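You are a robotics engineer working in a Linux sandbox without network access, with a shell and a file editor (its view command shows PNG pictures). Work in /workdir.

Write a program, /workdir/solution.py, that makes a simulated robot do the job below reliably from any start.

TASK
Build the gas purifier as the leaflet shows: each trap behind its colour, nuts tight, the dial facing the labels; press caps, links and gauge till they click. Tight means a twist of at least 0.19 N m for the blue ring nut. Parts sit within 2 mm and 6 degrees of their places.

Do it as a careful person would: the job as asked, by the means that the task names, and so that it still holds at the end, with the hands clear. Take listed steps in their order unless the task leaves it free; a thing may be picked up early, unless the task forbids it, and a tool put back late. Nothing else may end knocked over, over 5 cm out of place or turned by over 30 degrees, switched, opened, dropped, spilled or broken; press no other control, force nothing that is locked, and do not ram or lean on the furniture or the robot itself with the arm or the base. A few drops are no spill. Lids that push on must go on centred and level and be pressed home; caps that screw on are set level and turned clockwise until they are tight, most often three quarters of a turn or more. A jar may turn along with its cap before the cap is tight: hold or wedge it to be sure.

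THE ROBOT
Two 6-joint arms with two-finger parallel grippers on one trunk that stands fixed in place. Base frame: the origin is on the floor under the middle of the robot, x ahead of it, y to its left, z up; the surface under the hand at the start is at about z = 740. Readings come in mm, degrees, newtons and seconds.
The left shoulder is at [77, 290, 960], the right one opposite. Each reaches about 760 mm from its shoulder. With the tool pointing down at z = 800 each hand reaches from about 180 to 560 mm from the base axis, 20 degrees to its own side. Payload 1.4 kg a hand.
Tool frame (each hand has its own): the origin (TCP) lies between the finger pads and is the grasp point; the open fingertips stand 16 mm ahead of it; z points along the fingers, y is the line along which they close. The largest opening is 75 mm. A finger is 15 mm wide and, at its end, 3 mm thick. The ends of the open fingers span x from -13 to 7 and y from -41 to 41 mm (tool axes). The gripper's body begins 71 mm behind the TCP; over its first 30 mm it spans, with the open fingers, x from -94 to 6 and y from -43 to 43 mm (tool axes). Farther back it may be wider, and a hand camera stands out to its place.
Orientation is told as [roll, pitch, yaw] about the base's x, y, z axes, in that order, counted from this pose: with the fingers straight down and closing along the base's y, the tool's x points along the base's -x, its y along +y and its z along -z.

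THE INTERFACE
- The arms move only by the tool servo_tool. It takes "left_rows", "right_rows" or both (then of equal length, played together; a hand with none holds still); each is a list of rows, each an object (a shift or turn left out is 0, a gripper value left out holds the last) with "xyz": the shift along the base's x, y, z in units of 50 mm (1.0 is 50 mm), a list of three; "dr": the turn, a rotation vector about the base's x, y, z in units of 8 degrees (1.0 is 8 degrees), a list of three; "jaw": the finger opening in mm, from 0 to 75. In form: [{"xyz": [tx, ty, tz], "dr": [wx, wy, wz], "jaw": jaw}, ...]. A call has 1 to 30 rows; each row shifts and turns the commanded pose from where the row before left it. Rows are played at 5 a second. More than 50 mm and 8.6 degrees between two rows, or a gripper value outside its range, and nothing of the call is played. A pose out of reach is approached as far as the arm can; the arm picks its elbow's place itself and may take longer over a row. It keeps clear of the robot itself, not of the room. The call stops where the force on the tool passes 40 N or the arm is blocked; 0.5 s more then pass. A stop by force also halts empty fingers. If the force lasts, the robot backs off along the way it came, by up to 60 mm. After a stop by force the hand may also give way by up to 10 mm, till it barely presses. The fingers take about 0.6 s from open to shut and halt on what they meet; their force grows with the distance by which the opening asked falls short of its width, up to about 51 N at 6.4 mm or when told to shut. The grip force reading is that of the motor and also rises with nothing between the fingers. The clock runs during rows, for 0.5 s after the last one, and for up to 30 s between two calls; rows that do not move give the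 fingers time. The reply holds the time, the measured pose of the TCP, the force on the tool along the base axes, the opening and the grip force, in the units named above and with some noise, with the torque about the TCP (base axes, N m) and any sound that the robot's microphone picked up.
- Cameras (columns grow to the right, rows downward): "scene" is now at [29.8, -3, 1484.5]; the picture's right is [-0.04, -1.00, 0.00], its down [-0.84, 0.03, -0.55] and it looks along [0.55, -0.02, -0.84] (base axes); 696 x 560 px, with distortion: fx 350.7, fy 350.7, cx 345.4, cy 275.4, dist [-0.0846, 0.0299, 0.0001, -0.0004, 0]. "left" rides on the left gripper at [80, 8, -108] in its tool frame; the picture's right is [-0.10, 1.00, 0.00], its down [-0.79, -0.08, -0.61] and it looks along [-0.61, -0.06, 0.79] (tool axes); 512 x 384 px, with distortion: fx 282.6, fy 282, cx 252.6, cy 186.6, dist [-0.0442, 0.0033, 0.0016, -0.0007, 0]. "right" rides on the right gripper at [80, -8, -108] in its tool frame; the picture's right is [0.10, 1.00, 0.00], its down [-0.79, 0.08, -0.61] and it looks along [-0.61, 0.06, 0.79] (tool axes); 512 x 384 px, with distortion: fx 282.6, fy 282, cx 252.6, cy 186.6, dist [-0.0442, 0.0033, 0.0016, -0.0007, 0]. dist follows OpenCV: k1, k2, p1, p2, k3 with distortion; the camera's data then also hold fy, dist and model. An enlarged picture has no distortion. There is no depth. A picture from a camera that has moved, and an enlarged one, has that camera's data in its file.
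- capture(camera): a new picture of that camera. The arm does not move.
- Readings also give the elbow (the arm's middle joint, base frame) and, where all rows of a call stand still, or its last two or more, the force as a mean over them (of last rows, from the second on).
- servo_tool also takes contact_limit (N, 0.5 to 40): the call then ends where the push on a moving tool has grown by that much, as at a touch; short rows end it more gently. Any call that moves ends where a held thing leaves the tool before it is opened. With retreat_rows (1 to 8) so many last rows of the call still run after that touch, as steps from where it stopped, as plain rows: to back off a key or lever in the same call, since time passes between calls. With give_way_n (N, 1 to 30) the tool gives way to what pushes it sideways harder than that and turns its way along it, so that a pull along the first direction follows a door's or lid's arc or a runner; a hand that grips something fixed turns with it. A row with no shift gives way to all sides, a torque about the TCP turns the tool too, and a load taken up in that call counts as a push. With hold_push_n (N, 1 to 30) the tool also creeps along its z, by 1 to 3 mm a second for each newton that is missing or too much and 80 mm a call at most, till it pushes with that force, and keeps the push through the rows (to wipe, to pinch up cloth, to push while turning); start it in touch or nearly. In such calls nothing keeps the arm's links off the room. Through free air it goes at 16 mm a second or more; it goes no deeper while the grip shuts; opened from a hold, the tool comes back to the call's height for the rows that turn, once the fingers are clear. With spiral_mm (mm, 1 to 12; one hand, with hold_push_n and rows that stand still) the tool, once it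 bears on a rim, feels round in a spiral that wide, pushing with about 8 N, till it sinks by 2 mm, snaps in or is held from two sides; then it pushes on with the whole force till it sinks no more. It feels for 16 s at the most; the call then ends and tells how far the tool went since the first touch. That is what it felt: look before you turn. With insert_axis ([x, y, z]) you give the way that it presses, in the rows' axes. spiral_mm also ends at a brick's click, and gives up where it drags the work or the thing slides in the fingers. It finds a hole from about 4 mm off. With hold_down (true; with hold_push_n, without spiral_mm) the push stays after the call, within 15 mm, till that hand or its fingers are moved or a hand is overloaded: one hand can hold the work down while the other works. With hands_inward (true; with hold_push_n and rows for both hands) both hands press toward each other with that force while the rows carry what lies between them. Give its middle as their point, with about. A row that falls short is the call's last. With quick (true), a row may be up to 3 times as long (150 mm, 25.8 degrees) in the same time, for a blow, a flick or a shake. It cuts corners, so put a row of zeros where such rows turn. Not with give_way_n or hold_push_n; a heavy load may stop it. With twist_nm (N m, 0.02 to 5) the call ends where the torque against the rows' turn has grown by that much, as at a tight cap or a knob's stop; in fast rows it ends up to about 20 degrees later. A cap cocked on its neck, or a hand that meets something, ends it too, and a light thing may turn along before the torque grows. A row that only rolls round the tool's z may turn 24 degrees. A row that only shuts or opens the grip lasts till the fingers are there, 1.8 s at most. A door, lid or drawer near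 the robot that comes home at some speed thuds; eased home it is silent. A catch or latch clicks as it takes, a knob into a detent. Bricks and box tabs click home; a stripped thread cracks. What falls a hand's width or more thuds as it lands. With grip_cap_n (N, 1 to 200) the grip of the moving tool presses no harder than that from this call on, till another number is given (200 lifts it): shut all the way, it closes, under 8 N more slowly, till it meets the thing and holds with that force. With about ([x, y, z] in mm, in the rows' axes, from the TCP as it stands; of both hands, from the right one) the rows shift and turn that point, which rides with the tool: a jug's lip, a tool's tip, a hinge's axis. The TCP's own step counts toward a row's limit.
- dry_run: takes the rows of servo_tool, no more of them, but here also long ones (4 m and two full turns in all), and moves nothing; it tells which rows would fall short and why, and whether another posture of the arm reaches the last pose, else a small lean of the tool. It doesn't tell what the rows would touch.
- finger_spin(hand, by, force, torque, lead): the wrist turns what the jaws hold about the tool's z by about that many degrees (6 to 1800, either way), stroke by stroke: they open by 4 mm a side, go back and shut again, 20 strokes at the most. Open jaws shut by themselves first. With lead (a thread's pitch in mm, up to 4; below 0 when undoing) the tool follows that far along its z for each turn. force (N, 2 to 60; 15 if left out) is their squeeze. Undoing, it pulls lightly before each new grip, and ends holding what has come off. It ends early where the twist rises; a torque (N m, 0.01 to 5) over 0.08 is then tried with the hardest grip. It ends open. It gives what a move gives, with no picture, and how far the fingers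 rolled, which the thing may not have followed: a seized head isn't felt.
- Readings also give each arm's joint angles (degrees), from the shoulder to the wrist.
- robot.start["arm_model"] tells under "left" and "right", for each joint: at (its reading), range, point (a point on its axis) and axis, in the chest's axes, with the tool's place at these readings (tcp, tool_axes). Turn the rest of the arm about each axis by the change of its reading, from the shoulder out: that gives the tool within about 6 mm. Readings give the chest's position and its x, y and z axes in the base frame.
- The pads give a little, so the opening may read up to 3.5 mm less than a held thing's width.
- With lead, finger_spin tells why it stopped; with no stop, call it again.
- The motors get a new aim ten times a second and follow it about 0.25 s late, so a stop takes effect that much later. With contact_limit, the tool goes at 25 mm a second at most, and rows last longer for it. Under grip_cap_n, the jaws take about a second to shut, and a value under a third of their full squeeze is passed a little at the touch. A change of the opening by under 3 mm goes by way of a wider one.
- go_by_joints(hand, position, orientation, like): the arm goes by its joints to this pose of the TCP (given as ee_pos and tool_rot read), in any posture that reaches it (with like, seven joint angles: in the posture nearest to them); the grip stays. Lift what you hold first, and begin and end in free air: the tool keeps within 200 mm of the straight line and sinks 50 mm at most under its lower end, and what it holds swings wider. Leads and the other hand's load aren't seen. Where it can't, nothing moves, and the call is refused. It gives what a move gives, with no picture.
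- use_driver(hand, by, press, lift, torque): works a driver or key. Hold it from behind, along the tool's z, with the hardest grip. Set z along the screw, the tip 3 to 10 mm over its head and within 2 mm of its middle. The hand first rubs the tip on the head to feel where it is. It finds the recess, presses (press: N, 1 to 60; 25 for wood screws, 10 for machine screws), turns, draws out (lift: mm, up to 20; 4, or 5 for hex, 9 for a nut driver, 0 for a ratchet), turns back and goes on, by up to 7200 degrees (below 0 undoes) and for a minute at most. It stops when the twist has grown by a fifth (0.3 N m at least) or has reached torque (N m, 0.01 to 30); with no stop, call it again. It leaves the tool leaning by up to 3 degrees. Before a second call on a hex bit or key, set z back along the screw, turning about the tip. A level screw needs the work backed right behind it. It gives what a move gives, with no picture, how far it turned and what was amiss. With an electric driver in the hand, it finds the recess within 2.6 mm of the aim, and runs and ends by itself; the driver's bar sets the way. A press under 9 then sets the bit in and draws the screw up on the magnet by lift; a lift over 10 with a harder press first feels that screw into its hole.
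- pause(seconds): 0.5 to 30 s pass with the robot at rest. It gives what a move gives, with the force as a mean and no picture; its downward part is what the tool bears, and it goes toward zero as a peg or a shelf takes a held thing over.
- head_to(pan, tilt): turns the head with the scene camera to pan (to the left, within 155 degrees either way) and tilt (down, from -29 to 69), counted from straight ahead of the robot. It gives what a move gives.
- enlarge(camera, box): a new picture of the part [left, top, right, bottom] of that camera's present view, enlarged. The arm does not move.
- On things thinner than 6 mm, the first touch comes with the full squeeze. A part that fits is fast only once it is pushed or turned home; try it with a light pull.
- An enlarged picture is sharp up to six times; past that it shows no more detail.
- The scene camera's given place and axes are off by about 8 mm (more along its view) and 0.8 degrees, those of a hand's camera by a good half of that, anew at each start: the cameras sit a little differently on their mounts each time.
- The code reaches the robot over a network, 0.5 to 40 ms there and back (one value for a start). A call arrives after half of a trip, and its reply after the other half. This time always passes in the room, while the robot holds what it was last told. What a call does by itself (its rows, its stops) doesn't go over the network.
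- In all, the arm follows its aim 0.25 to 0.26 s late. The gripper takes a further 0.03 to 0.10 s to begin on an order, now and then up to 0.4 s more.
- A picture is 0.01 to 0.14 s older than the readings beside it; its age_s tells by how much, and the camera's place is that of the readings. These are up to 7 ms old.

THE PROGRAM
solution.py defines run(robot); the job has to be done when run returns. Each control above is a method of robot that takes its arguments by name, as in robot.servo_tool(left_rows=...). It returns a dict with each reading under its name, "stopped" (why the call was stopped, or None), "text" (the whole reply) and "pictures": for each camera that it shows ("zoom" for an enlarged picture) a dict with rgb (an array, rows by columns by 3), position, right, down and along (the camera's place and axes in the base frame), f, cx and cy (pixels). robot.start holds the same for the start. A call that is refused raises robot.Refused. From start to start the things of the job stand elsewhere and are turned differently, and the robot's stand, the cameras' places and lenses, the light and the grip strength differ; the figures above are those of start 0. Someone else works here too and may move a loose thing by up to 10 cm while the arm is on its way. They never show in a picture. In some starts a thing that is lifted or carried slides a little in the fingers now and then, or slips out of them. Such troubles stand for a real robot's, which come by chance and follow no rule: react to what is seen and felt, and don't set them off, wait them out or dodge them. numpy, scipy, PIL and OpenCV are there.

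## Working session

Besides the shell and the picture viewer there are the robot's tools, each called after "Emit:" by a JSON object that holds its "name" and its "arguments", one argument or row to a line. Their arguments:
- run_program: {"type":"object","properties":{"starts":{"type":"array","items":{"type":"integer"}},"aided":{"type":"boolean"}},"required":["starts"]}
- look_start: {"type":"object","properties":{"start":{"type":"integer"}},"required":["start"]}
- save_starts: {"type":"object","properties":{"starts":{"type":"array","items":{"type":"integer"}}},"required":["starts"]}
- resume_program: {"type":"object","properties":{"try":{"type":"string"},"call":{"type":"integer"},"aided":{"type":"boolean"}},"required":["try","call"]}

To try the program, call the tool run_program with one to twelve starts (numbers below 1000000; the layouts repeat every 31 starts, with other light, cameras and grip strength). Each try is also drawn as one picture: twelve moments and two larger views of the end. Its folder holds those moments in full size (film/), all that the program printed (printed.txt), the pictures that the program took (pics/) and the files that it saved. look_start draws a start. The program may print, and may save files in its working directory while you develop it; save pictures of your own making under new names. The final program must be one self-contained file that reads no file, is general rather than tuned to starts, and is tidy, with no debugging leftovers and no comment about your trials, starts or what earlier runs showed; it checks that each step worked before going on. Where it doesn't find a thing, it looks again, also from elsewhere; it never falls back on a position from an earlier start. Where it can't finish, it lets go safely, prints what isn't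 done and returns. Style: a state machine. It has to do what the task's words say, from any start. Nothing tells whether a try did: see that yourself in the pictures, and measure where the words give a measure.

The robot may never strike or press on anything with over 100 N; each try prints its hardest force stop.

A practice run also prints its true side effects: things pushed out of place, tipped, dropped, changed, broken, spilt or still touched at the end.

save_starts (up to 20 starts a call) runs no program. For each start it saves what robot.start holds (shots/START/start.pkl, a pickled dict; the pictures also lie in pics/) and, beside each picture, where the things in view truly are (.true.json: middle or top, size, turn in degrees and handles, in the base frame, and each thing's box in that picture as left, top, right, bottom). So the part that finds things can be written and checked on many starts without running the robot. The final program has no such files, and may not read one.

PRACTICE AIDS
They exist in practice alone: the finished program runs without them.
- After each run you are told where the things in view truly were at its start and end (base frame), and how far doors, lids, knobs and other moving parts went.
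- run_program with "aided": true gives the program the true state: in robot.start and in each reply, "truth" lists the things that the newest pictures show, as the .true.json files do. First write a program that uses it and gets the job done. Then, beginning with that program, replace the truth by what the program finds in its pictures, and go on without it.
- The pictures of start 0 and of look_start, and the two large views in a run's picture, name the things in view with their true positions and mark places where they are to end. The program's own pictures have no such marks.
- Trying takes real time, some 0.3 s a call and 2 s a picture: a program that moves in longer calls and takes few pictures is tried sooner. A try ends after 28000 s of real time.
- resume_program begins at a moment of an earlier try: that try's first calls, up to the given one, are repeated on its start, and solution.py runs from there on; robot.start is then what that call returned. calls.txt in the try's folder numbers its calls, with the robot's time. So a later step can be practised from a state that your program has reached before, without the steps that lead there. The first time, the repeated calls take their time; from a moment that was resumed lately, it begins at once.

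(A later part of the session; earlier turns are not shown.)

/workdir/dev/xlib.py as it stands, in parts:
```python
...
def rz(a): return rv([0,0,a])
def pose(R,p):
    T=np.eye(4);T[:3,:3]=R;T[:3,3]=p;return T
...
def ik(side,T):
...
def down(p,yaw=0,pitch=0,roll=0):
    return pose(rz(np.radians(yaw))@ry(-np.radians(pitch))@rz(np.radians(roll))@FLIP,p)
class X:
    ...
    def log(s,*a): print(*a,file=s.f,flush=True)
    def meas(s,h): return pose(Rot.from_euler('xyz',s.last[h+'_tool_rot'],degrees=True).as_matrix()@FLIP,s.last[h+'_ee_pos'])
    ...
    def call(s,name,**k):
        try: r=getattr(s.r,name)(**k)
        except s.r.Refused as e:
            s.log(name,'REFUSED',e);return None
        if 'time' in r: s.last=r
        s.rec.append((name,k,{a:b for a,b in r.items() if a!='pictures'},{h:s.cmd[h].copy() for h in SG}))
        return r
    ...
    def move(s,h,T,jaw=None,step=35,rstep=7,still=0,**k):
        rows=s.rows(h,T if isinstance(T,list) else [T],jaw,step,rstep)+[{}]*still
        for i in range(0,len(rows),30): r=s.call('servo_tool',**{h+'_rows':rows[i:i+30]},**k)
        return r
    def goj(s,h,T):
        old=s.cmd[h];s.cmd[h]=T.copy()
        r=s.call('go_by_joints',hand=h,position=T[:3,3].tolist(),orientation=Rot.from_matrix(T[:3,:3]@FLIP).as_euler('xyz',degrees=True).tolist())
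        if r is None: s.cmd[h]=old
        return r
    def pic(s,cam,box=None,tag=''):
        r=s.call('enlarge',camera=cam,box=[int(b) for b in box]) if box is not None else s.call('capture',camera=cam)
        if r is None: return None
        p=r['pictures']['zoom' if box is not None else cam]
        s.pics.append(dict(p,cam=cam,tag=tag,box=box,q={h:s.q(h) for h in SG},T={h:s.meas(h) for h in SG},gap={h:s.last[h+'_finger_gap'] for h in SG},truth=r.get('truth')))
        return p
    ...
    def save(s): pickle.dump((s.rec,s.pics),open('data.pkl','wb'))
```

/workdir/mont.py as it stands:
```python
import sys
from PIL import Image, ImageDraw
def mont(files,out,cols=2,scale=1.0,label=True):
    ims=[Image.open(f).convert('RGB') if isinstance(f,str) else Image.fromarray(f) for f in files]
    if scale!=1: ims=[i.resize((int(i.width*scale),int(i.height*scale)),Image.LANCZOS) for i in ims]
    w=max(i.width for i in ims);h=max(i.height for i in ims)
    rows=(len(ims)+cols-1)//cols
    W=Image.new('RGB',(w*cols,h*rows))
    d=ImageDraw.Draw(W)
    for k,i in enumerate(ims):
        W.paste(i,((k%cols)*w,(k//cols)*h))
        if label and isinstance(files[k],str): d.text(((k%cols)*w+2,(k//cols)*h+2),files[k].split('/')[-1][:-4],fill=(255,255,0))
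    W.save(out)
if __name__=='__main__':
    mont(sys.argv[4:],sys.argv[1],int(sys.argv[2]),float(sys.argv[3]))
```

```bash
cd /workdir && cat src/30_view.py dev/xlib.py
```

```text
# ---------------------------------------------------------------- pictures and edge fitting

class View:
    """An undistorted picture with the pose of its camera (x right, y down, z along the view)."""

    def __init__(self, picture):
        self.rgb = np.ascontiguousarray(picture["rgb"], np.uint8)
        axes = np.c_[picture["right"], picture["down"], picture["along"]]
        self.given = pose(Rotation.from_matrix(axes).as_matrix(), picture["position"])
        self.pose = self.given
        self.f, self.centre = picture["f"], np.array([picture["cx"], picture["cy"]])
        self.size = np.array(self.rgb.shape[1::-1])
        self.screens = []
        self._tensor = None

    @property
    def eye(self):
        return self.pose[:3, 3]

    @property
    def tensor(self):
        """Products of the colour gradients, from which the contrast across any direction follows."""
        if self._tensor is None:
            image = cv2.GaussianBlur(self.rgb.astype(np.float32), (0, 0), 0.8)
            gx = cv2.Scharr(image, -1, 1, 0, scale=1 / 32)
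            gy = cv2.Scharr(image, -1, 0, 1, scale=1 / 32)
            total = np.ones((1, 3), np.float32)
            self._tensor = cv2.merge([cv2.transform(g, total) for g in (gx * gx, gx * gy, gy * gy)])
            self.grain = float(np.sqrt(np.percentile(self._tensor[::4, ::4, 0] + self._tensor[::4, ::4, 2], 40)))
        return self._tensor

    def project(self, points):
        local = carry(inverse(self.pose), points)
        return self.centre + self.f * local[..., :2] / np.maximum(local[..., 2:], 1e-3)

    def shows(self, points, border=3):
        pixels = self.project(points)
        return ((pixels > border) & (pixels < self.size - 1 - border)).all(-1)

    def rays(self, pixels):
        flat = (np.asarray(pixels, float) - self.centre) / self.f
        return unit(np.concatenate([flat, np.ones_like(flat[..., :1])], -1) @ self.pose[:3, :3].T)

    def on_level(self, pixels, z):
        rays = self.rays(pixels)
        return self.eye + rays * (z - self.eye[2]) / rays[..., 2:]

    def normals(self, points, tangents):
        pixels = self.project(points)
        along = unit(self.project(points + 0.05 * tangents) - pixels)
        return pixels, np.c_[-along[:, 1], along[:, 0]]

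    def edges_near(self, pixels, normals, reach, keep=5):
        """Offsets and strengths (0 to 1) of the edges that cross each normal within reach pixels."""
        steps = np.arange(-reach - 1, reach + 2)
        spots = (pixels[:, None] + steps[None, :, None] * normals[:, None]).astype(np.float32)
        xx, xy, yy = np.moveaxis(cv2.remap(self.tensor, spots, None, cv2.INTER_LINEAR), 2, 0)
        nx, ny = normals[:, :1], normals[:, 1:]
        across = nx * nx * xx + 2 * nx * ny * xy + ny * ny * yy
        contrast = np.sqrt(np.maximum(across, 0))
        before, here, after = contrast[:, :-2], contrast[:, 1:-1], contrast[:, 2:]
        facing = np.clip(1 - 5 * (1 - across / (xx + yy + 1e-6)), 0, 1)[:, 1:-1]
        strength = ((here > before) & (here >= after)) * facing * here ** 2 / (here ** 2 + (1 + 2 * self.grain) ** 2)
        offset = steps[1:-1] + 0.5 * (after - before) / np.maximum(2 * here - before - after, 1e-6) * (strength > 0)
        best = np.argsort(-strength * (1 - 0.5 * np.abs(offset) / (reach + 1)), 1)[:, :keep]
        return np.take_along_axis(offset, best, 1), np.take_along_axis(strength, best, 1)

    def best_shifts(self, pixels, normals, reach, count=1):
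        """Picture shifts within reach pixels at which the given edges meet most edges of the picture."""
        cell = 2 if reach < 40 else 3
        xx, xy, yy = cv2.split(self.tensor)
        scale = xx + yy + (2 + 3 * self.grain) ** 2
        field = cv2.resize(cv2.merge([(xx - yy) / scale, 2 * xy / scale]), None, fx=1 / cell, fy=1 / cell,
                           interpolation=cv2.INTER_AREA)
        stencil = np.zeros_like(field)
        col, row = np.clip((pixels + 0.5) // cell, 0, np.array(field.shape[1::-1]) - 1).astype(int).T
        nx, ny = normals.T
        np.add.at(stencil, (row, col), np.c_[nx * nx - ny * ny, 2 * nx * ny])
        pad = int(reach / cell) + 1
        field = cv2.copyMakeBorder(field, pad, pad, pad, pad, cv2.BORDER_CONSTANT)
        score = cv2.GaussianBlur(cv2.matchTemplate(field, stencil, cv2.TM_CCORR), (0, 0), 1.0)
        rows, cols = np.nonzero(score == cv2.dilate(score, np.ones((5, 5))))
        order = np.argsort(-score[rows, cols])[:count]
        return (np.c_[cols[order], rows[order]] - pad) * float(cell)


def visible_edges(view, bodies, screens=()):
    """Edge points and tangents of (shape, pose) bodies that neither they nor the screens hide."""
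    points, tangents = [np.zeros((0, 3))], [np.zeros((0, 3))]
    for shape, T in bodies:
        P, D = shape.outline(carry(inverse(T), view.eye))
        P = carry(T, P)
        seen = view.shows(P)
        points.append(P[seen])
        tangents.append(D[seen] @ T[:3, :3].T)
    points, tangents = np.vstack(points), np.vstack(tangents)
    for group, grown in ((bodies, -0.15), (screens, 0.3), (view.screens, 1.5)):
        for shape, T in group:
            back = inverse(T)
            seen = ~shape.hides(carry(back, points), carry(back, view.eye), grown)
            points, tangents = points[seen], tangents[seen]
    return points, tangents


def belief(mm, degrees, axes=np.eye(3)):
    """Information matrix of a pose that is known to so many mm and degrees along the given axes."""
    spread = np.r_[np.broadcast_to(mm, 3), np.broadcast_to(degrees, 3) * DEG]
    frame = np.kron(np.eye(2), axes)
    return frame @ np.diag(spread ** -2.0) @ frame.T


class Fit:
    """A rigid motion that lays model edges on picture edges, with the share of edges that it meets."""

    def __init__(self, motion, score, count, information):
        self.motion, self.score, self.count, self.information = motion, score, count, information


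def align(sightings, pivot, prior, start=np.eye(4), widths=(6, 3, 1.5, 0.8)):
    """Moves edges (view, points, tangents) rigidly onto the pictures' edges, from coarse to fine."""
    motion, information, met = start, prior, np.zeros(0)
    sightings = [s for s in sightings if len(s[1])]
    if not sightings:
        return Fit(motion, 0.0, 0, prior)
    for width in widths:
        found = []
        for view, points, tangents in sightings:
            pixels, normals = view.normals(carry(motion, points), tangents @ motion[:3, :3].T)
            found.append((pixels, normals, *view.edges_near(pixels, normals, int(2.5 * width + 1.5))))
        for _ in range(4):
            centre = carry(motion, pivot)
            information = prior.copy()
            pull = -prior @ np.r_[centre - pivot, turn_of(motion[:3, :3])]
            met = []
            for (view, points, _), (pixels, normals, offset, strength) in zip(sightings, found):
                moved = carry(motion, points)
                local = carry(inverse(view.pose), moved)
                flat = local[:, :2] / local[:, 2:]
                miss = offset - np.sum((view.centre + view.f * flat - pixels) * normals, 1)[:, None]
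                likely = strength * np.exp(-0.5 * (miss / width) ** 2)
                total = likely.sum(1)
                error = np.sum(likely * miss, 1) / (total + 1e-9)
                weight = total / (total + 0.25) / (1.5 * width) ** 2
                slope = (np.c_[normals, -np.sum(normals * flat, 1)] * view.f / local[:, 2:]) @ view.pose[:3, :3].T
                J = np.c_[slope, np.cross(moved - centre, slope)]
                information += (J * weight[:, None]).T @ J
                pull += J.T @ (weight * error)
                met.append((strength * np.exp(-0.5 * (miss / max(width, 1.2)) ** 2)).max(1))
            step = np.linalg.solve(information, pull)
            motion = shift(step[:3]) @ about(centre, turn(step[3:])) @ motion
    met = np.concatenate(met)
    return Fit(motion, float(met.mean()), len(met), information)

import numpy as np, json, time, pickle
from scipy.spatial.transform import Rotation as Rot
FLIP=np.diag([-1.,1,-1])
def rv(v): return Rot.from_rotvec(v).as_matrix()
def rx(a): return rv([a,0,0])
def ry(a): return rv([0,a,0])
def rz(a): return rv([0,0,a])
def pose(R,p):
    T=np.eye(4);T[:3,:3]=R;T[:3,3]=p;return T
def logr(R): return Rot.from_matrix(R).as_rotvec()
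SG={'left':1,'right':-1}
TOOL=np.array([[0,0,1.],[0,1,0],[-1,0,0]])
def q_from(side,j):
    s=SG[side]
    return np.radians([-s*j[0],j[1],j[3]-90,j[4],s*(j[5]-90),-s*j[6]])
def frames(side,q):
    T=pose(rz(q[0]),[60,300*SG[side],960]);F=[T]
    for R,p in ((ry(q[1]),[20,0,0]),(ry(q[2]),[0,0,264]),(ry(q[3]),[245,0,60]),(rz(q[4]),[74,0,0]),(rx(q[5]),[35.3,0,0]),(TOOL,[131,0,-44])):
        T=T@pose(R,p);F.append(T)
    return F
def fk(side,q): return frames(side,q)[-1]
def ik(side,T):
    w=T[:3,3]-166.3*T[:3,2]-44*T[:3,0]-[60,300*SG[side],960]
    a1=np.arctan2(w[1],w[0]);R=rz(-a1)@T[:3,:3]@TOOL.T
    a5=np.arcsin(np.clip(R[1,0],-1,1));pit=np.arctan2(-R[2,0],R[0,0]);a6=np.arctan2(-R[1,2],R[1,1])
    x=np.hypot(w[0],w[1])-20-74*np.cos(pit);z=w[2]+74*np.sin(pit)
    l1=264;l2=np.hypot(245,60);d=np.hypot(x,z)
    c=(d*d-l1*l1-l2*l2)/(2*l1*l2)
    if abs(c)>1: return None
    e=np.arccos(c);a2=np.arctan2(x,z)-np.arctan2(l2*np.sin(e),l1+l2*np.cos(e));a3=e-np.arctan2(245,60)
    return np.array([a1,a2,a3,pit-a2-a3,a5,a6])
def down(p,yaw=0,pitch=0,roll=0):
    return pose(rz(np.radians(yaw))@ry(-np.radians(pitch))@rz(np.radians(roll))@FLIP,p)
class X:
    def __init__(s,robot):
        s.r=robot;s.last=robot.start;s.f=open('log.txt','w');s.rec=[];s.n=0
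        s.cmd={h:s.meas(h) for h in SG};s.pics=[]
    def log(s,*a): print(*a,file=s.f,flush=True)
    def meas(s,h): return pose(Rot.from_euler('xyz',s.last[h+'_tool_rot'],degrees=True).as_matrix()@FLIP,s.last[h+'_ee_pos'])
    def q(s,h): return q_from(h,s.last[h+'_joint angles'])
    def call(s,name,**k):
        try: r=getattr(s.r,name)(**k)
        except s.r.Refused as e:
            s.log(name,'REFUSED',e);return None
        if 'time' in r: s.last=r
        s.rec.append((name,k,{a:b for a,b in r.items() if a!='pictures'},{h:s.cmd[h].copy() for h in SG}))
        return r
    def rows(s,h,Ts,jaw=None,step=35,rstep=7):
        rows=[]
        for T in Ts:
            d=T[:3,3]-s.cmd[h][:3,3];w=np.degrees(logr(T[:3,:3]@s.cmd[h][:3,:3].T))
            n=int(max(1,np.ceil(np.linalg.norm(d)/step),np.ceil(np.linalg.norm(w)/rstep)))
            rows+=[dict(xyz=(d/n/50).tolist(),dr=(w/n/8).tolist(),**({} if jaw is None else {'jaw':jaw}))]*n
            s.cmd[h]=T.copy()
        return rows
    def move(s,h,T,jaw=None,step=35,rstep=7,still=0,**k):
        rows=s.rows(h,T if isinstance(T,list) else [T],jaw,step,rstep)+[{}]*still
        for i in range(0,len(rows),30): r=s.call('servo_tool',**{h+'_rows':rows[i:i+30]},**k)
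        return r
    def goj(s,h,T):
        old=s.cmd[h];s.cmd[h]=T.copy()
        r=s.call('go_by_joints',hand=h,position=T[:3,3].tolist(),orientation=Rot.from_matrix(T[:3,:3]@FLIP).as_euler('xyz',degrees=True).tolist())
        if r is None: s.cmd[h]=old
        return r
    def pic(s,cam,box=None,tag=''):
        r=s.call('enlarge',camera=cam,box=[int(b) for b in box]) if box is not None else s.call('capture',camera=cam)
        if r is None: return None
        p=r['pictures']['zoom' if box is not None else cam]
        s.pics.append(dict(p,cam=cam,tag=tag,box=box,q={h:s.q(h) for h in SG},T={h:s.meas(h) for h in SG},gap={h:s.last[h+'_finger_gap'] for h in SG},truth=r.get('truth')))
        return p
    def zoom(s,cam,P,z,tag='',ref=None):
        c=ref or s.ref[cam];d=np.array(P)-c['position'];x,y=d@c['right']/(d@c['along']),d@c['down']/(d@c['along'])
        r2=x*x+y*y;k=1+c['dist'][0]*r2+c['dist'][1]*r2*r2;u=c['cx']+c['f']*x*k;v=c['cy']+c['f']*y*k
        H,W=c['rgb'].shape[:2];u=np.clip(u,W/2/z,W-W/2/z);v=np.clip(v,H/2/z,H-H/2/z)
        return s.pic(cam,[u-W/2/z,v-H/2/z,u+W/2/z,v+H/2/z],tag)
    def save(s): pickle.dump((s.rec,s.pics),open('data.pkl','wb'))
```

```bash
cd /workdir && cat dev/lib.py dev/p4.py dev/g2.py
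```

```text
import glob,pickle,sys,os
os.environ.setdefault('OMP_NUM_THREADS','1');os.environ.setdefault('OPENBLAS_NUM_THREADS','1')
sys.path.insert(0,'/workdir')
from mont import mont
for _f in sorted(glob.glob('/workdir/src/[0-9]*.py')): exec(compile(open(_f).read(),_f,'exec'))
np.set_printoptions(precision=2,suppress=True,linewidth=200)
def draw(view,pts,col=(255,255,0),im=None,k=2):
    if im is None: im=cv2.resize(view.rgb,None,fx=k,fy=k,interpolation=cv2.INTER_CUBIC)
    if len(pts):
      for u,v in (view.project(pts)+.5)*k-.5:
        if abs(u)<5000 and abs(v)<5000: cv2.circle(im,(int(u*16),int(v*16)),12,col,-1,cv2.LINE_AA,4)
    return im
def load(run): return pickle.load(open(f'/workdir/runs/{run}/data.pkl','rb'))
def adjust(build,par,obs,free,iters=5,width=1.0,prior=1.0):
    """shape bundle adjustment: obs = list of [view,T,info]"""
    p0=dict(par)
    for it in range(iters):
        S=build(par);Ss=[build({**par,k:par[k]+1e-4}) for k in free]
        H=np.eye(len(free))/prior**2;g=np.array([p0[k]-par[k] for k in free])/prior**2;sc=[]
        for o in obs:
            v,T,info=o
            F=align([(v,*visible_edges(v,[(S,T)]))],T[:3,3],info,widths=(1.5*width,width));T=o[1]=F.motion@T;sc.append(F.score)
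            eye=carry(inverse(T),v.eye);P,D=S.outline(eye)
            ok=v.shows(carry(T,P))&~S.hides(P,eye)
            for sh,Ts in v.screens: ok&=~sh.hides(carry(inverse(Ts)@T,P),carry(inverse(Ts),v.eye),1.5)
            dP=[(s.outline(eye)[0]-P)[ok]/1e-4@T[:3,:3].T for s in Ss]
            W=carry(T,P[ok]);px,n=v.normals(W,D[ok]@T[:3,:3].T);off,st=v.edges_near(px,n,int(3*width+1))
            li=st*np.exp(-.5*(off/width)**2);tot=li.sum(1);e=(li*off).sum(1)/(tot+1e-9);w=tot/(tot+.25)/(1.5*width)**2
            loc=carry(inverse(v.pose),W);fl=loc[:,:2]/loc[:,2:]
            sl=(np.c_[n,-(n*fl).sum(1)]*v.f/loc[:,2:])@v.pose[:3,:3].T
            A=np.c_[sl,np.cross(W-T[:3,3],sl)];B=np.array([(d*sl).sum(1) for d in dP]).T
            AA=(A*w[:,None]).T@A+info;AB=(A*w[:,None]).T@B;K=np.linalg.solve(AA,AB)
            H+=(B*w[:,None]).T@B-AB.T@K;g+=B.T@(w*e)-K.T@(A.T@(w*e))
        d=np.linalg.solve(H,g)
        for k,x in zip(free,d): par[k]+=x*1.3
    sd=np.sqrt(np.diag(np.linalg.inv(H)))
    print('score',np.mean(sc).round(3),' '.join(f'{k}={par[k]:.2f}({s:.2f})' for k,s in zip(free,sd)))
def O(p): return type('o',(),p)
def adjust2(build,par,obs,free,iters=5,width=1.0,prior=1.0):
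    """obs = list of [[(view,key)..],T,info]; build(par,key)"""
    p0=dict(par)
    for it in range(iters):
        cache={}
        def get(key):
            if key not in cache: cache[key]=(build(par,key),[build({**par,k:par[k]+1e-5},key) for k in free])
            return cache[key]
        H=np.eye(len(free))/prior**2;g=np.array([p0[k]-par[k] for k in free])/prior**2;sc=[]
        for o in obs:
            vs,T,info=o
            F=align([(v,*visible_edges(v,[(get(k)[0],T)])) for v,k in vs],T[:3,3],info,widths=(1.5*width,width));T=o[1]=F.motion@T;sc.append(F.score)
            A=[];B=[];E=[];Wt=[]
            for v,k in vs:
                S,Ss=get(k);eye=carry(inverse(T),v.eye);P,D=S.outline(eye)
                ok=v.shows(carry(T,P))&~S.hides(P,eye)
                if not ok.any(): continue
                dP=[(s.outline(eye)[0]-P)[ok]/1e-5@T[:3,:3].T for s in Ss]
                W=carry(T,P[ok]);px,n=v.normals(W,D[ok]@T[:3,:3].T);off,st=v.edges_near(px,n,int(3*width+1))
                li=st*np.exp(-.5*(off/width)**2);tot=li.sum(1);E.append((li*off).sum(1)/(tot+1e-9));Wt.append(tot/(tot+.25)/(1.5*width)**2)
                loc=carry(inverse(v.pose),W);fl=loc[:,:2]/loc[:,2:]
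                sl=(np.c_[n,-(n*fl).sum(1)]*v.f/loc[:,2:])@v.pose[:3,:3].T
                A.append(np.c_[sl,np.cross(W-T[:3,3],sl)]);B.append(np.array([(d*sl).sum(1) for d in dP]).T)
            A=np.vstack(A);B=np.vstack(B);e=np.concatenate(E);w=np.concatenate(Wt)
            AA=(A*w[:,None]).T@A+info;AB=(A*w[:,None]).T@B;K=np.linalg.solve(AA,AB)
            H+=(B*w[:,None]).T@B-AB.T@K;g+=B.T@(w*e)-K.T@(A.T@(w*e))
        d=np.linalg.solve(H,g)
        for k,x in zip(free,d): par[k]+=x*1.3
    sd=np.sqrt(np.diag(np.linalg.inv(H)))
    print('score',np.mean(sc).round(3),' '.join(f'{k}={par[k]:.2f}({s:.2f})' for k,s in zip(free,sd)))
def crop(v,P,half=200,k=2):
    c=np.clip(np.median(v.project(P),0)*k,half,v.size*k-half).astype(int)
    return draw(v,P,k=k)[c[1]-half:c[1]+half,c[0]-half:c[0]+half]
from lib import *
def O(p): return type('o',(),p)
def locate(v,S,T0,info,reach=45,rolls=(-3,0,3),pivot=None):
    P,D=visible_edges(v,[(S,T0)]);best=None
    for roll in rolls:
        M0=about(v.eye,turn(unit(P.mean(0)-v.eye)*roll*DEG))
        px,n=v.normals(carry(M0,P),D@M0[:3,:3].T);c=px.mean(0)
        for s in v.best_shifts(px,n,reach,3):
            M=about(v.eye,swing(v.rays(c),v.rays(c+s)))@M0
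            F=align([(v,P,D)],v.eye,info,M)
            if best is None or F.score>best.score: best=F
    return best.motion@T0,best.score
def plate(p):
    g=O(p);S=Shape()
    S.loop(rectangle(0,0,g.hx,g.hy,g.top),8);S.hull(block((-g.hx,-g.hy,0),(g.hx,g.hy,g.top)))
    for x in (-84,0,84):
        S.turned([(g.sro,g.sz),(g.sri,g.sz),(g.sR,g.top),(g.sb,g.sfl),(g.sb,g.sz2),(g.pint,g.pinz)],[(g.sR,g.top,g.sz),(g.pinr,g.sfl,g.pinz-2)],[(21.2,18.7,27,32),(21.2,19.9,27,g.sz),(21.3,0,g.top,g.sfl),(g.pinr,0,g.sfl,g.pinz-1)],shift(x,g.sy,0))
        S.loop(rectangle(x,g.ly,g.lhx,g.lhy,g.top),4)
    for x in (-108,-59,-25,25,59):
        S.turned([(g.pr,g.pz),(g.pri,g.pz),(g.pr,g.top)],[(g.pr,g.top,g.pz)],[(g.pr,0,g.top,g.pz)],shift(x,-30,0))
    S.turned([(g.kr,g.kz)],[],[(13.5,0,32,g.kz),(9,0,20,32)],shift(108,-30,0))
    for c in rectangle(0,0,g.cx,g.cy,0): S.ring(g.cr,g.top,shift(c))
    return S
def seal(p):
    g=O(p);return Shape().turned([(g.r1,g.h),(g.ri,g.h),(18,.4)],[(18,.5,4.5)],[(18,g.ri,0,g.h-.3)])
def trap(p):
    g=O(p);return Shape().turned([(18,0),(18,g.fz),(g.cr,g.fz),(g.r,g.z1),(g.tr,g.z2),(g.tr,g.z3),(g.tr2,90)],[(g.r,g.z1,g.z2),(g.tr,g.z2,g.z3)],[(18,0,0,g.fz),(g.r,0,0,g.z3),(g.tr,0,g.z2,g.z3),(g.tr2,0,80,90)])
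def sleeve(p):
    g=O(p);return Shape(True).turned([(20.5,g.z0),(g.ro,90),(g.ri,90),(g.ri,g.z1)],[(g.ro,4,90)],[])
def nut(p):
    g=O(p);return Shape().turned([(27.8,0),(g.r1,g.h),(g.ri,g.h),(g.rj,g.z1)],[(27.8,1,17)],[(27.6,23,0,17),(27,g.rj,g.z1,g.h)])
def cap(p):
    g=O(p);return Shape().turned([(21.5,0),(g.r1,g.h),(21.5,g.z1)],[(21.5,1,11)],[(21.5,0,0,g.z1),(g.r1,0,0,g.h)])
K=dict(socket=(plate,dict(hx=134.5,hy=67.8,top=20,sy=26,sro=21.3,sri=19.7,sz=34.5,sz2=33,sb=18.5,sfl=27,pinr=4,pint=2.5,pinz=39,pr=7,pri=4.3,pz=31,kr=13,kz=44.3,ly=-56,lhx=31.8,lhy=7,cx=125.2,cy=58.2,cr=3,sR=21.6),'purifier'),
 seal=(seal,dict(r1=17.6,h=5,ri=4.6),'seal'),trap=(trap,dict(fz=3,cr=15,r=14.5,z1=9,tr=15,z2=82,z3=88,tr2=13),'trap'),
 sleeve=(sleeve,dict(z0=1.5,ro=18,ri=16,z1=0),'sleeve'),nut=(nut,dict(r1=27.3,h=18,ri=19,rj=18.7,z1=13),'nut'),cap=(cap,dict(r1=20,h=13,z1=11.5),'cap'))
if __name__=='__main__':
  _,near=load('007_start9');scene=[[p for p in load(r)[1] if p['cam']=='scene'] for r in('006_start1','006_start9')];ims=[]
  spots=dict(socket=[413,55],seal=[403,355],trap=[483,279],sleeve=[318,221])
  for kind,(build,par,name) in K.items():
    S=build(par);obs=[]
    if kind in spots:
        t=[t for t in scene[1][0]['truth'] if t['centre'][:2]==spots[kind]][0];T0=pose(turn(EZ*t['yaw']*DEG),t['centre'][:2]+[t['foot_top_z'][0]])
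        for i,p in enumerate(near):
            if p['tag']=='wide '+kind:
                w=View(p);T,s=locate(w,S,T0,belief(15,3),30);v=View(near[i+1]);v.pose=w.pose
                T=align([(v,*visible_edges(v,[(S,T)]))],T[:3,3],belief(10,5)).motion@T
                obs.append([v,T,belief(10,5)])
                if kind=='socket': obs.append([w,T,belief(10,5)])
    if kind!='socket':
      for pics in scene:
        for t,p in zip(pics[0]['truth'][1:],pics[2:]):
            if t['name'].endswith(name) or t['name'].startswith('seal') and name=='seal':
                v=View(p);T,s=locate(v,S,shift(t['centre'][:2]+[t['foot_top_z'][0]]),belief(15,1.5),70,(0,))
                if s>.3: obs.append([v,T,belief(10,.3)])
    adjust(build,par,obs,[k for k in par if k!='top'],4,1.5);print(kind,len(obs));adjust(build,par,obs,[k for k in par if k!='top'],4,.9)
    S=build(par)
    for o in (obs[0],obs[-2]):
        P=visible_edges(o[0],[(S,o[1])])[0];c=np.clip(np.median(o[0].project(P),0)*2,250,o[0].size*2-250).astype(int)
        ims.append(draw(o[0],P)[c[1]-250:c[1]+250,c[0]-250:c[0]+250])
  mont(ims,'/workdir/pics/a.png',4,.8)
from lib import *
from p4 import locate
par=dict(t0=3,t1=7.6,z1=-8,t2=23,xa=-2.5,xb=-14,xc=-47,tb=0.0,zt=16.3,zr=-59.4,zl=-59.4,to=24.3,tc=.3)
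def build(p,gap):
    g=O(p);S=Shape()
    for s in (-1,1):
        at=lambda x,t,z:(x,s*(gap/2+t),z)
        S.line(at(7,g.t0,15.5),at(7,g.t1,g.z1),1.5);S.line(at(7,g.t1,g.z1),at(7,g.t2,-47),1.5)
        S.line(at(g.xa,g.tb,15),at(g.xb,g.tb,0),1.5);S.line(at(g.xb,g.tb,0),at(g.xc*.6+g.xb*.4,g.tb,-45*.6),1.5)
        S.line(at(6,g.tc,g.zt),at(-1,g.tc,g.zt),.7);S.line(at(7,.9,g.zt),at(7,2.1,g.zt),.2)
        if s>0: S.line(at(7,6,g.zr),at(7,23,g.zr),1.5);S.line(at(5,g.to,-59.4),at(-15,g.to,-59.4),1.5)
        else: S.line(at(7,0,g.zl),at(7,-18,g.zl),1)
    return S
rec,pics=load('006_start1');vs=[]
M=pose(Rotation.from_matrix(np.mean([(inverse(p['T']['right'])@View(p).given)[:3,:3] for p in pics if p['cam']=='right'],0)).as_matrix(),[80.28,-8.65,-107.58])
for p in pics:
    if p['tag']=='jaw' and p['gap']['right']>10: v=View(p);v.pose=M@pose(turn(np.array([-.58,-.07,-.25])*DEG),[2.32,-6.96,-.19]);vs.append((v,round(p['gap']['right'])))
obs=[[vs,np.eye(4),belief(1,.02)]]
adjust2(build,par,obs,[k for k in par if k not in('zt',)],5,2);adjust2(build,par,obs,[k for k in par if k not in('zt',)],5,1);print(obs[0][1])
ims=[draw(v,visible_edges(v,[(build(par,k),obs[0][1])])[0],k=1) for v,k in vs[-2:]]
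S=build(par,75);out=[]
for s in range(31):
    d=pickle.load(open(f'/workdir/shots/{s}/start.pkl','rb'))
    for h in ('left','right'):
        p=dict(d['pictures'][h]);K=np.array([[p['f'],0,p['cx']],[0,p['fy'],p['cy']],[0,0,1]]);K2=K.copy();K2[1,1]=p['f']
        p['rgb']=cv2.undistort(p['rgb'],K,p['dist'],None,K2);v=View(p)
        v.pose=inverse(pose(Rotation.from_euler('xyz',d[h+'_tool_rot'],degrees=True).as_matrix()@np.diag([-1,1,-1.]),d[h+'_ee_pos']))@v.given
        P,D=visible_edges(v,[(S,np.eye(4))]);best=None
        for dz in (-10,-3,3,10):
            M0=shift(v.pose[:3,2]*dz);px,n=v.normals(carry(M0,P),D)
            for sh in v.best_shifts(px,n,36,3):
                F=align([(v,P,D)],v.eye,belief(6,.5),shift(v.pose[:3,:2]@sh*125/v.f)@M0)
                if best is None or F.score>best.score: best=F
        out.append(np.r_[best.score,carry(best.motion,v.eye)-v.eye,turn_of(best.motion[:3,:3])/DEG])
out=np.array(out);print(np.sort(out[:,0]),out.mean(0),out.std(0))
for p in pics:
    if p['tag'].startswith('tray'):
        v=View(p);c=[533,405] if p['tag']=='tray1' else [533,-205]
        u,w=np.meshgrid(np.arange(150,-150,-.5),np.arange(150,-150,-.5))
        im=cv2.remap(v.rgb,v.project(np.stack([w+c[0],u+c[1],u*0+748],-1)).astype('f4'),None,cv2.INTER_CUBIC);im[::3,::20]=(0,255,255);im[::20,::3]=(0,255,255);im[::2,::100]=(255,255,0);im[::100,::2]=(255,255,0);ims.append(im)
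mont(ims,'/workdir/pics/a.png',2,1)
```

```bash
cd /workdir && ls runs/004_start1/pics runs/007_start9 && cat mont.py dev/e2.py dev/p2.py && cat shots/9/pics/*scene.true.json | head -c 2500
```

```text
runs/004_start1/pics:
000_left.json
000_left.png
000_right.json
000_right.png
000_scene.json
000_scene.png
001_zoom.json
001_zoom.png
002_zoom.json
002_zoom.png
003_zoom.json
003_zoom.png
004_zoom.json
004_zoom.png
005_zoom.json
005_zoom.png
006_zoom.json
006_zoom.png
007_zoom.json
007_zoom.png
008_zoom.json
008_zoom.png
009_zoom.json
009_zoom.png
010_zoom.json
010_zoom.png

runs/007_start9:
calls.txt
data.pkl
film
film.png
log.txt
pics
printed.txt
solution.py
import sys
from PIL import Image, ImageDraw
def mont(files,out,cols=2,scale=1.0,label=True):
    ims=[Image.open(f).convert('RGB') if isinstance(f,str) else Image.fromarray(f) for f in files]
    if scale!=1: ims=[i.resize((int(i.width*scale),int(i.height*scale)),Image.LANCZOS) for i in ims]
    w=max(i.width for i in ims);h=max(i.height for i in ims)
    rows=(len(ims)+cols-1)//cols
    W=Image.new('RGB',(w*cols,h*rows))
    d=ImageDraw.Draw(W)
    for k,i in enumerate(ims):
        W.paste(i,((k%cols)*w,(k//cols)*h))
        if label and isinstance(files[k],str): d.text(((k%cols)*w+2,(k//cols)*h+2),files[k].split('/')[-1][:-4],fill=(255,255,0))
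    W.save(out)
if __name__=='__main__':
    mont(sys.argv[4:],sys.argv[1],int(sys.argv[2]),float(sys.argv[3]))
def look(x,h,P,az,el,dist,zoom,tag):
    # camera looks at P from azimuth az (direction of view), elevation el; P sits above the finger tips in the picture
    d=np.array([np.cos(np.radians(el))*np.cos(np.radians(az)),np.cos(np.radians(el))*np.sin(np.radians(az)),-np.sin(np.radians(el))])
    R=down([0,0,0],az,90-el-20)[:3,:3]
    T=pose(R,np.array(P)-d*dist-R@[80,0,-108]);q=ik(h,T)
    if q is None or abs(q[3])>1.5 or q[2]<-1.2 or q[2]>1.4 or abs(q[5])>2 or abs(q[4])>1.45: x.log('skip',tag,az,el);return
    U=T.copy();U[2,3]=max(U[2,3],930);C=x.cmd[h].copy();C[2,3]=max(C[2,3],930)
    x.move(h,[C,U,T],still=3);ref=x.pic(h,[0,0,512,384],'wide '+tag);ref=dict(ref,dist=[0,0])
    x.zoom(h,P,zoom,'near '+tag,ref)
def run(robot):
    x=X(robot);rng=np.random.default_rng(0)
    tr=robot.start['truth'];P=np.array(tr[0]['centre'])
    x.goj('left',down([200,560,940],50));x.goj('right',down([200,-560,940],-50))
    x.call('head_to',pan=0,tilt=58);x.ref={'scene':x.pic('scene')}
    if P[0]==413:
        Tp=pose(rz(np.radians(tr[0]['yaw'])),[P[0],P[1],740])
        for name,p,h,z in (('socket',(Tp@[84,26,30,1])[:3],'right',3),('port',(Tp@[42,-30,28,1])[:3],'right',3),('nut',[407,-179,757],'right',2.5),('cap',[299,-208,747],'right',3),('link',[362,-92,760],'right',2.5),('gauge',[345,-290,775],'right',2.2),('seal',[403,355,757],'left',3),('trap',[483,279,793],'left',1.8),('sleeve',[318,221,785],'left',1.8)):
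            a0=np.degrees(np.arctan2(p[1]-300*SG[h],p[0]-60))
            for az,el in ((0,88),(-35,62),(35,62),(-60,45),(60,45),(0,35),(0,115)):
                look(x,h,p,a0+az,el,215 if name in('trap','sleeve','seal','cap') else 200,z,name)
            x.move(h,pose(x.cmd[h][:3,:3],x.cmd[h][:3,3]+[0,0,100]))
            if name=='gauge': x.goj('right',down([200,-560,940],-50))
        x.save();return
    for h in SG:
        x.goj(h,down([380,100*SG[h],900],-30*SG[h]));q0=ik(h,x.cmd[h]);q=q0.copy()
        x.rec.append(('mark','steps',h,None))
        for s in [1]*9+[-1]*14+[1]*12:
            q=q+np.radians(.2)*s;x.move(h,fk(h,q))
        x.rec.append(('mark','ramps',h,None))
        for k in range(24):
            n=[1,3,8][k%3];q1=q0+np.radians(rng.uniform(-3,3,6))
            x.move(h,[fk(h,q+(q1-q)*(i+1)/n) for i in range(n)]);q=q1
        x.rec.append(('mark','wait',h,None))
        for k in range(3): x.call('pause',seconds=3)
        x.rec.append(('mark','dither',h,None))
        for k in range(12):
            q=q0+np.radians(rng.uniform(-3,3,6));n=[6,12][k%2]
            x.move(h,[fk(h,q)]+[fk(h,q+np.radians(1.5)*(-1)**i*(1-i/n)*np.array([1,1,-1,1,1,1])) for i in range(n+1)])
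        x.rec.append(('mark','end',h,None))
        x.goj(h,down([200,560*SG[h],940],50*SG[h]))
    x.save()
from lib import *
import xlib
from scipy.optimize import least_squares
obs=pickle.load(open('plate_obs.pkl','rb'))
def grav(h,q):
    F=xlib.frames(h,q)
    ms=[(1,1.47,[0,0,130]),(2,.98,[122,0,55]),(3,.47,[55,0,30]),(4,.4,[0,0,0]),(5,.7,[50,0,0])]
    t=np.zeros(6);ax=[2,1,1,1,2,0]
    for j in range(6):
        for k,m,c in ms:
            if k>=j: t[j]+=np.cross(carry(F[k],c)-F[j][:3,3],[0,0,-9.81*m])@F[j][:3,ax[j]]/1000
    return t
for run in ('006_start1','006_start9'):
    rec,pics=load(run);t=pics[1]['truth'][0];T0=pose(turn(EZ*t['yaw']*DEG),t['centre'][:2]+[741])
    for h in ('left','right'):
        D=[]
        for (r,i),T in obs:
            if r==run and pics[i]['cam']==h:
                v=View(pics[i]);D.append((pics[i]['q'][h],v.given,inverse(T)@v.given))
        M=np.mean([inverse(xlib.fk(h,q))@g for q,g,c in D],0);M[:3,:3]=Rotation.from_matrix(M[:3,:3]).as_matrix()
        D=[(xlib.ik(h,g@inverse(M)),g,c) for q,g,c in D]
        G=[grav(h,q) for q,g,c in D]
        Sg=[np.zeros(6)]+[np.sign(D[i][0]-D[i-1][0]) for i in range(1,len(D))]
        def res(x,mode,raw=False):
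            out=[]
            for (q,g,c),tq,sg in zip(D,G,Sg):
                dq=x[:6]*DEG+(mode>0)*x[18:24]*tq*DEG+(mode>1)*x[24:30]*np.tanh(tq/.05)*DEG+(mode>2)*x[30:36]*sg*DEG
                A=xlib.fk(h,q+dq);Mt=M@pose(turn(x[6:9]*DEG),x[9:12])
                B=T0@pose(turn(x[12:15]*DEG),x[15:18])@c@inverse(Mt)
                out.append(np.r_[B[:3,3]-A[:3,3],turn_of(A[:3,:3].T@B[:3,:3])/DEG*4])
            if raw: return np.array(out)/[1,1,1,4,4,4]
            return np.r_[np.ravel(out),x[:6]/5,x[6:9]/1,x[9:12]/8,x[12:15]/[.02,.02,.5],x[15:18]/.7,x[18:]/3]
        print(run,h,'raw mean',res(np.zeros(36),0,True).mean(0),'sd',res(np.zeros(36),0,True).std(0))
        for mode in (0,1,2,3):
            x=least_squares(res,np.zeros(36),args=(mode,),loss='soft_l1').x
            print('  mode',mode,'rms',res(x,mode,True).std(0),'off',x[:6],'mount',x[6:12])
            if mode: print('        compl',x[18:24],'play',x[24:30],'hist',x[30:])
{"time_s": 0.0, "things": [{"name": "purifier plate", "centre": [413.0, 55.0, 763.0], "size": [300.0, 136.0, 46.0], "yaw": -176.0, "tilt": 0, "foot_top_z": [740.0, 786.0], "box": [310, 212, 383, 335]}, {"name": "seal disc", "centre": [403.0, 431.0, 757.0], "size": [36.0, 36.0, 5.0], "yaw": -90.0, "tilt": 0, "foot_top_z": [755.0, 760.0], "box": [173, 243, 190, 258]}, {"name": "orange moisture trap", "centre": [483.0, 279.0, 793.0], "size": [36.0, 36.0, 90.0], "yaw": -90.0, "tilt": 0, "foot_top_z": [748.0, 838.0], "box": [242, 201, 265, 238]}, {"name": "clear guard sleeve", "centre": [352.0, 511.0, 785.0], "size": [41.0, 41.0, 90.0], "yaw": -5.0, "tilt": 0, "foot_top_z": [740.0, 830.0], "box": [115, 241, 153, 277]}, {"name": "seal disc", "centre": [403.0, 355.0, 757.0], "size": [36.0, 36.0, 5.0], "yaw": -90.0, "tilt": 0, "foot_top_z": [755.0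, 760.0], "box": [206, 247, 223, 262]}, {"name": "green oxygen trap", "centre": [464.0, 456.0, 793.0], "size": [36.0, 36.0, 90.0], "yaw": -141.0, "tilt": 0, "foot_top_z": [748.0, 838.0], "box": [160, 200, 190, 235]}, {"name": "clear guard sleeve", "centre": [609.0, 157.0, 785.0], "size": [41.0, 41.0, 90.0], "yaw": 85.0, "tilt": 0, "foot_top_z": [740.0, 830.0], "box": [309, 165, 328, 203]}, {"name": "seal disc", "centre": [403.0, 279.0, 757.0], "size": [36.0, 36.0, 5.0], "yaw": -90.0, "tilt": 0, "foot_top_z": [755.0, 760.0], "box": [239, 251, 256, 266]}, {"name": "black hydrocarbon trap", "centre": [483.0, 355.0, 793.0], "size": [36.0, 36.0, 90.0], "yaw": -90.0, "tilt": 0, "foot_top_z": [748.0, 838.0], "box": [208, 197, 234, 233]}, {"name": "clear guard sleeve", "centre": [318.0, 221.0, 785.0], "size": [41.0, 41.0, 90.0], "yaw": -161.0, "tilt": 0, "foot_top_z": [740.0, 830.0], "box": [247, 273, 275, 309]}, {"name": "blue ring nut", "centre": [407.0, -179.0, 757.0], "size": [56.0, 56.0, 18.0], "yaw": -90.0, "tilt": 0, "foot_top_z": [748.0, 766.0], "box": [444, 271, 473, 299]}, {"name": "sleeve cap", "centre": [645.0, -274.0, 747.0], "size": [43.0, 43.0, 13.0], "yaw": 135.0, "tilt": 0, "foot_top_z": [740.0, 753.0], "box": [487, 197, 506, 214]}, {"name": "blue ring nut", "centre": [407.0, -255.0, 757.0], "size": [56.0, 56.0, 18.0], "yaw": -90.0, "tilt": 0, "foot_top_z": [748.0, 766.0], "box": [480, 276, 508, 304]}, {"name": "sleeve cap", "centre": [299.0, -208.0, 747.0], "size": [43.0, 43.0, 13.0], "yaw": -115.0, "tilt": 0, "foot_top_z": [740.0, 753.0], "box": [459, 326, 482, 348]}, {"name": "blue ring nut", "centre": [407.0,
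```

View /workdir/start0/pics/000_scene.png

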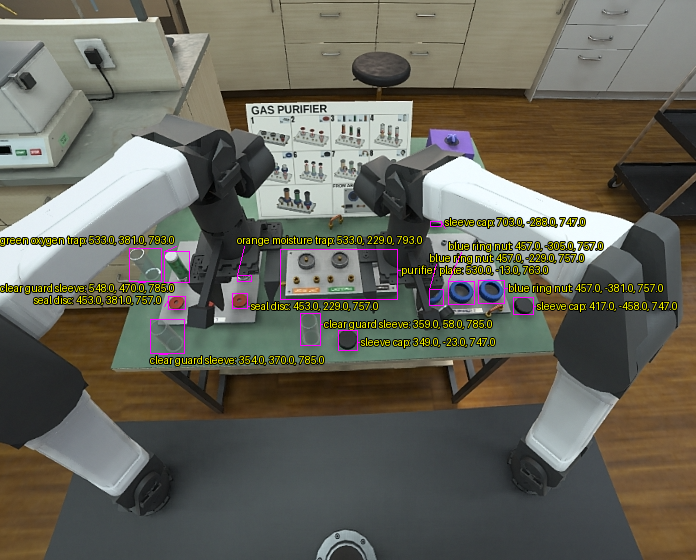

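```bash
cd /workdir && python3 mont.py pics/a.png 4 0.5 runs/004_start1/pics/0{01,02,03,04,05,06,07,08,09,10}_zoom.png
```

```text
(no output)
```

View /workdir/pics/a.png

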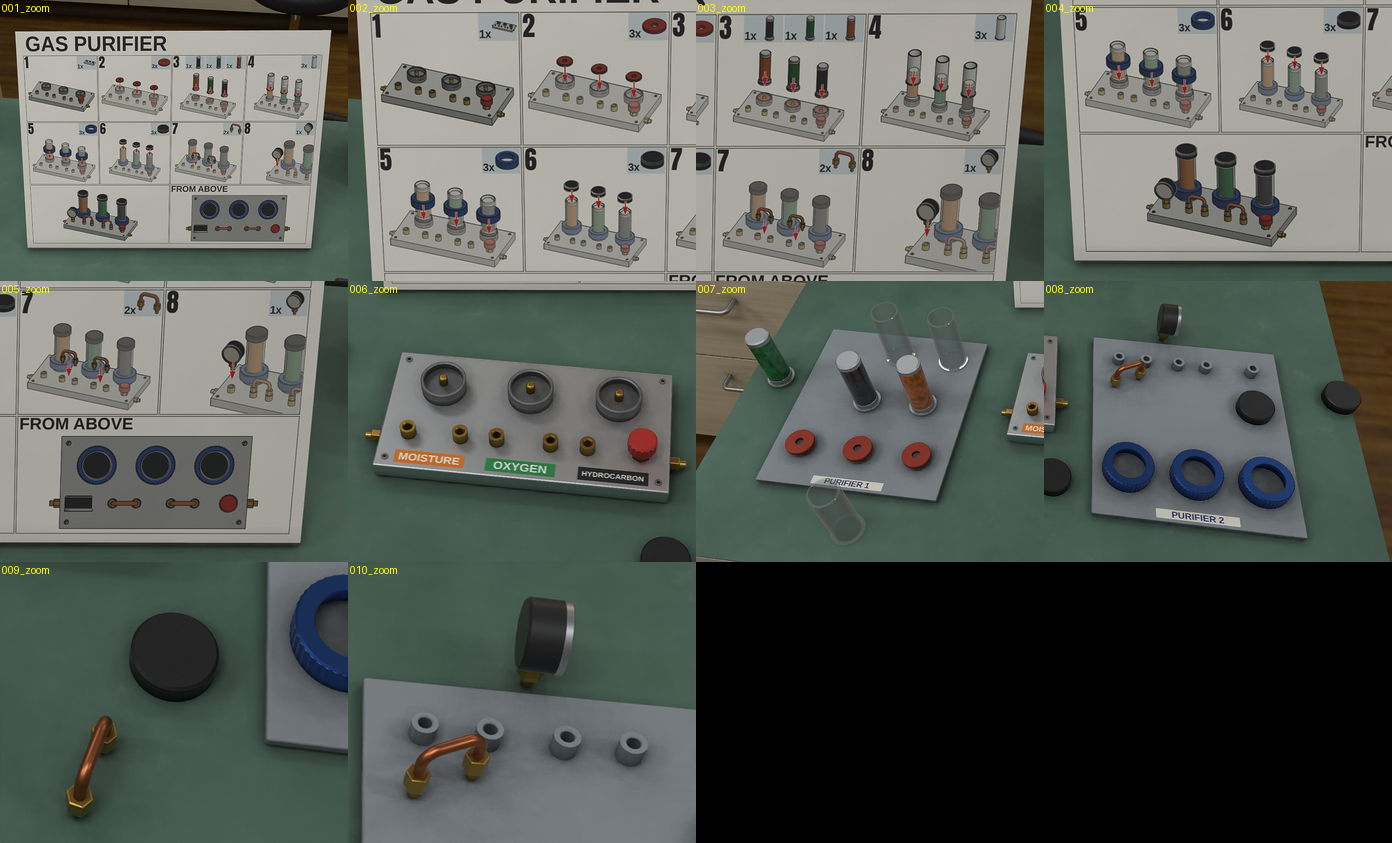

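```bash
cd /workdir && cat > dev/e3.py <<'EOF'

np.set_printoptions(precision=2,suppress=True,linewidth=200)
def run(robot):
    x=X(robot);h='left'
    def st(tag,r=None):
        T=x.meas(h);L=x.last
        x.log(tag,'t',round(L['time'],1),'p',T[:3,3],'cmd-p',x.cmd[h][:3,3]-T[:3,3],'dq',np.degrees(ik(h,x.cmd[h])-ik(h,T)),'F',L[h+'_ft_force'],'M',L[h+'_moment'],'gap',L[h+'_finger_gap'],L[h+'_gripper_force'],L['stopped'])
    tr=robot.start['truth'];P=np.array(tr[0]['centre']);Tp=pose(rz(np.radians(tr[0]['yaw'])),[P[0],P[1],740])
    x.goj('right',down([200,-560,960],-50))
    # press on the table
    x.move(h,down([300,350,980],0),jaw=0);x.move(h,down([300,350,785],0),still=2);st('above')
    for k in range(14):
        x.move(h,down([300,350,785-4*(k+1)],0),still=2);st('press')
        if x.last['stopped']: break
    for k in range(6):
        x.move(h,pose(x.cmd[h][:3,:3],x.cmd[h][:3,3]+[0,0,6]),still=2);st('up')
    x.goj(h,down([300,350,800],0));st('goj')
    r=x.move(h,down([300,350,720],0),step=4,contact_limit=3);st('contact');x.log(r['text'])
    x.call('servo_tool',left_rows=[{},{}]);st('still')
    x.call('servo_tool',left_rows=[{'xyz':[0,0,.6]},{},{}]);st('up30')
    x.goj(h,down([300,350,790],0));st('goj')
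    r=x.call('servo_tool',left_rows=[{}]*15,hold_push_n=10);st('holdpush');x.log(r['text'])
    x.call('servo_tool',left_rows=[{},{}]);st('still')
    x.call('servo_tool',left_rows=[{'xyz':[0,0,.6]},{},{}]);st('up30')
    x.goj(h,down([300,350,900],0));st('goj')
    s=(Tp@[0,26,0,1])[:3]
    x.move(h,down([s[0],s[1],900],0),jaw=75,still=2);x.pic(h,[0,0,512,384],'a')
    x.move(h,down([s[0],s[1],810],0),still=2);x.pic(h,[0,0,512,384],'a')
    x.move(h,down([s[0],s[1],760],0),step=4,contact_limit=3);st('contact');x.cmd[h]=x.meas(h);x.pic(h,[0,0,512,384],'a')
    x.call('servo_tool',left_rows=[{'xyz':[0,0,.1]},{'jaw':0},{},{},{}]);st('grip');x.pic(h,[0,0,512,384],'a')
    for k in range(8):
        r=x.move(h,pose(x.cmd[h][:3,:3],x.cmd[h][:3,3]+[-10,4,0]),step=5,still=2);st('drag');x.log([t for t in r['truth'] if 'plate' in t['name']])
        if x.last['stopped']: break
    x.call('servo_tool',left_rows=[{'jaw':75},{},{},{},{'xyz':[0,0,.9]},{'xyz':[0,0,.9]},{'xyz':[0,0,.9]}]);x.pic(h,[0,0,512,384],'a')
    x.save()
EOF
cat dev/xlib.py dev/e3.py > solution.py
```

```text
(no output)
```

Emit:
{"name": "run_program", "arguments": {
  "starts": [9],
  "aided": true
}}

```text
start 9: the program ran to its end; ended at 64 s after 50 calls; force stops 0; side effects: none; picture: runs/008_start9/film.png
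truly, at the start (base frame, mm): purifier plate middle [413.0, 55.0, 763.0], turned -176.0 degrees; seal disc middle [403.0, 431.0, 757.0], turned -90.0 degrees; orange moisture trap middle [483.0, 279.0, 793.0], turned -90.0 degrees; clear guard sleeve middle [352.0, 511.0, 785.0], turned -5.0 degrees; seal disc middle [403.0, 355.0, 757.0], turned -90.0 degrees; green oxygen trap middle [464.0, 456.0, 793.0], turned -141.0 degrees; clear guard sleeve middle [609.0, 157.0, 785.0], turned 85.0 degrees; seal disc middle [403.0, 279.0, 757.0], turned -90.0 degrees; black hydrocarbon trap middle [483.0, 355.0, 793.0], turned -90.0 degrees; clear guard sleeve middle [318.0, 221.0, 785.0], turned -161.0 degrees; blue ring nut middle [407.0, -179.0, 757.0], turned -90.0 degrees; sleeve cap middle [645.0, -274.0, 747.0], turned 135.0 degrees; blue ring nut middle [407.0, -255.0, 757.0], turned -90.0 degrees; sleeve cap middle [299.0, -208.0, 747.0], turned -115.0 degrees; blue ring nut middle [407.0, -331.0, 757.0], turned -90.0 degrees; sleeve cap middle [530.0, -404.0, 747.0], turned -38.0 degrees
truly, at the end (base frame, mm): purifier plate middle [393.0, 69.0, 763.0], turned -179.0 degrees; seal disc middle [403.0, 431.0, 757.0], turned -90.0 degrees; orange moisture trap middle [483.0, 279.0, 793.0], turned -90.0 degrees; clear guard sleeve middle [352.0, 511.0, 785.0], turned -5.0 degrees; seal disc middle [403.0, 355.0, 757.0], turned -90.0 degrees; green oxygen trap middle [464.0, 456.0, 793.0], turned -141.0 degrees; clear guard sleeve middle [609.0, 157.0, 785.0], turned 85.0 degrees; seal disc middle [403.0, 279.0, 757.0], turned -90.0 degrees; black hydrocarbon trap middle [483.0, 355.0, 793.0], turned -90.0 degrees; clear guard sleeve middle [318.0, 221.0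, 785.0], turned -161.0 degrees; blue ring nut middle [407.0, -179.0, 757.0], turned -90.0 degrees; sleeve cap middle [645.0, -274.0, 747.0], turned 135.0 degrees; blue ring nut middle [407.0, -255.0, 757.0], turned -90.0 degrees; sleeve cap middle [299.0, -208.0, 747.0], turned -115.0 degrees; blue ring nut middle [407.0, -331.0, 757.0], turned -90.0 degrees; sleeve cap middle [530.0, -404.0, 747.0], turned -38.0 degrees
```

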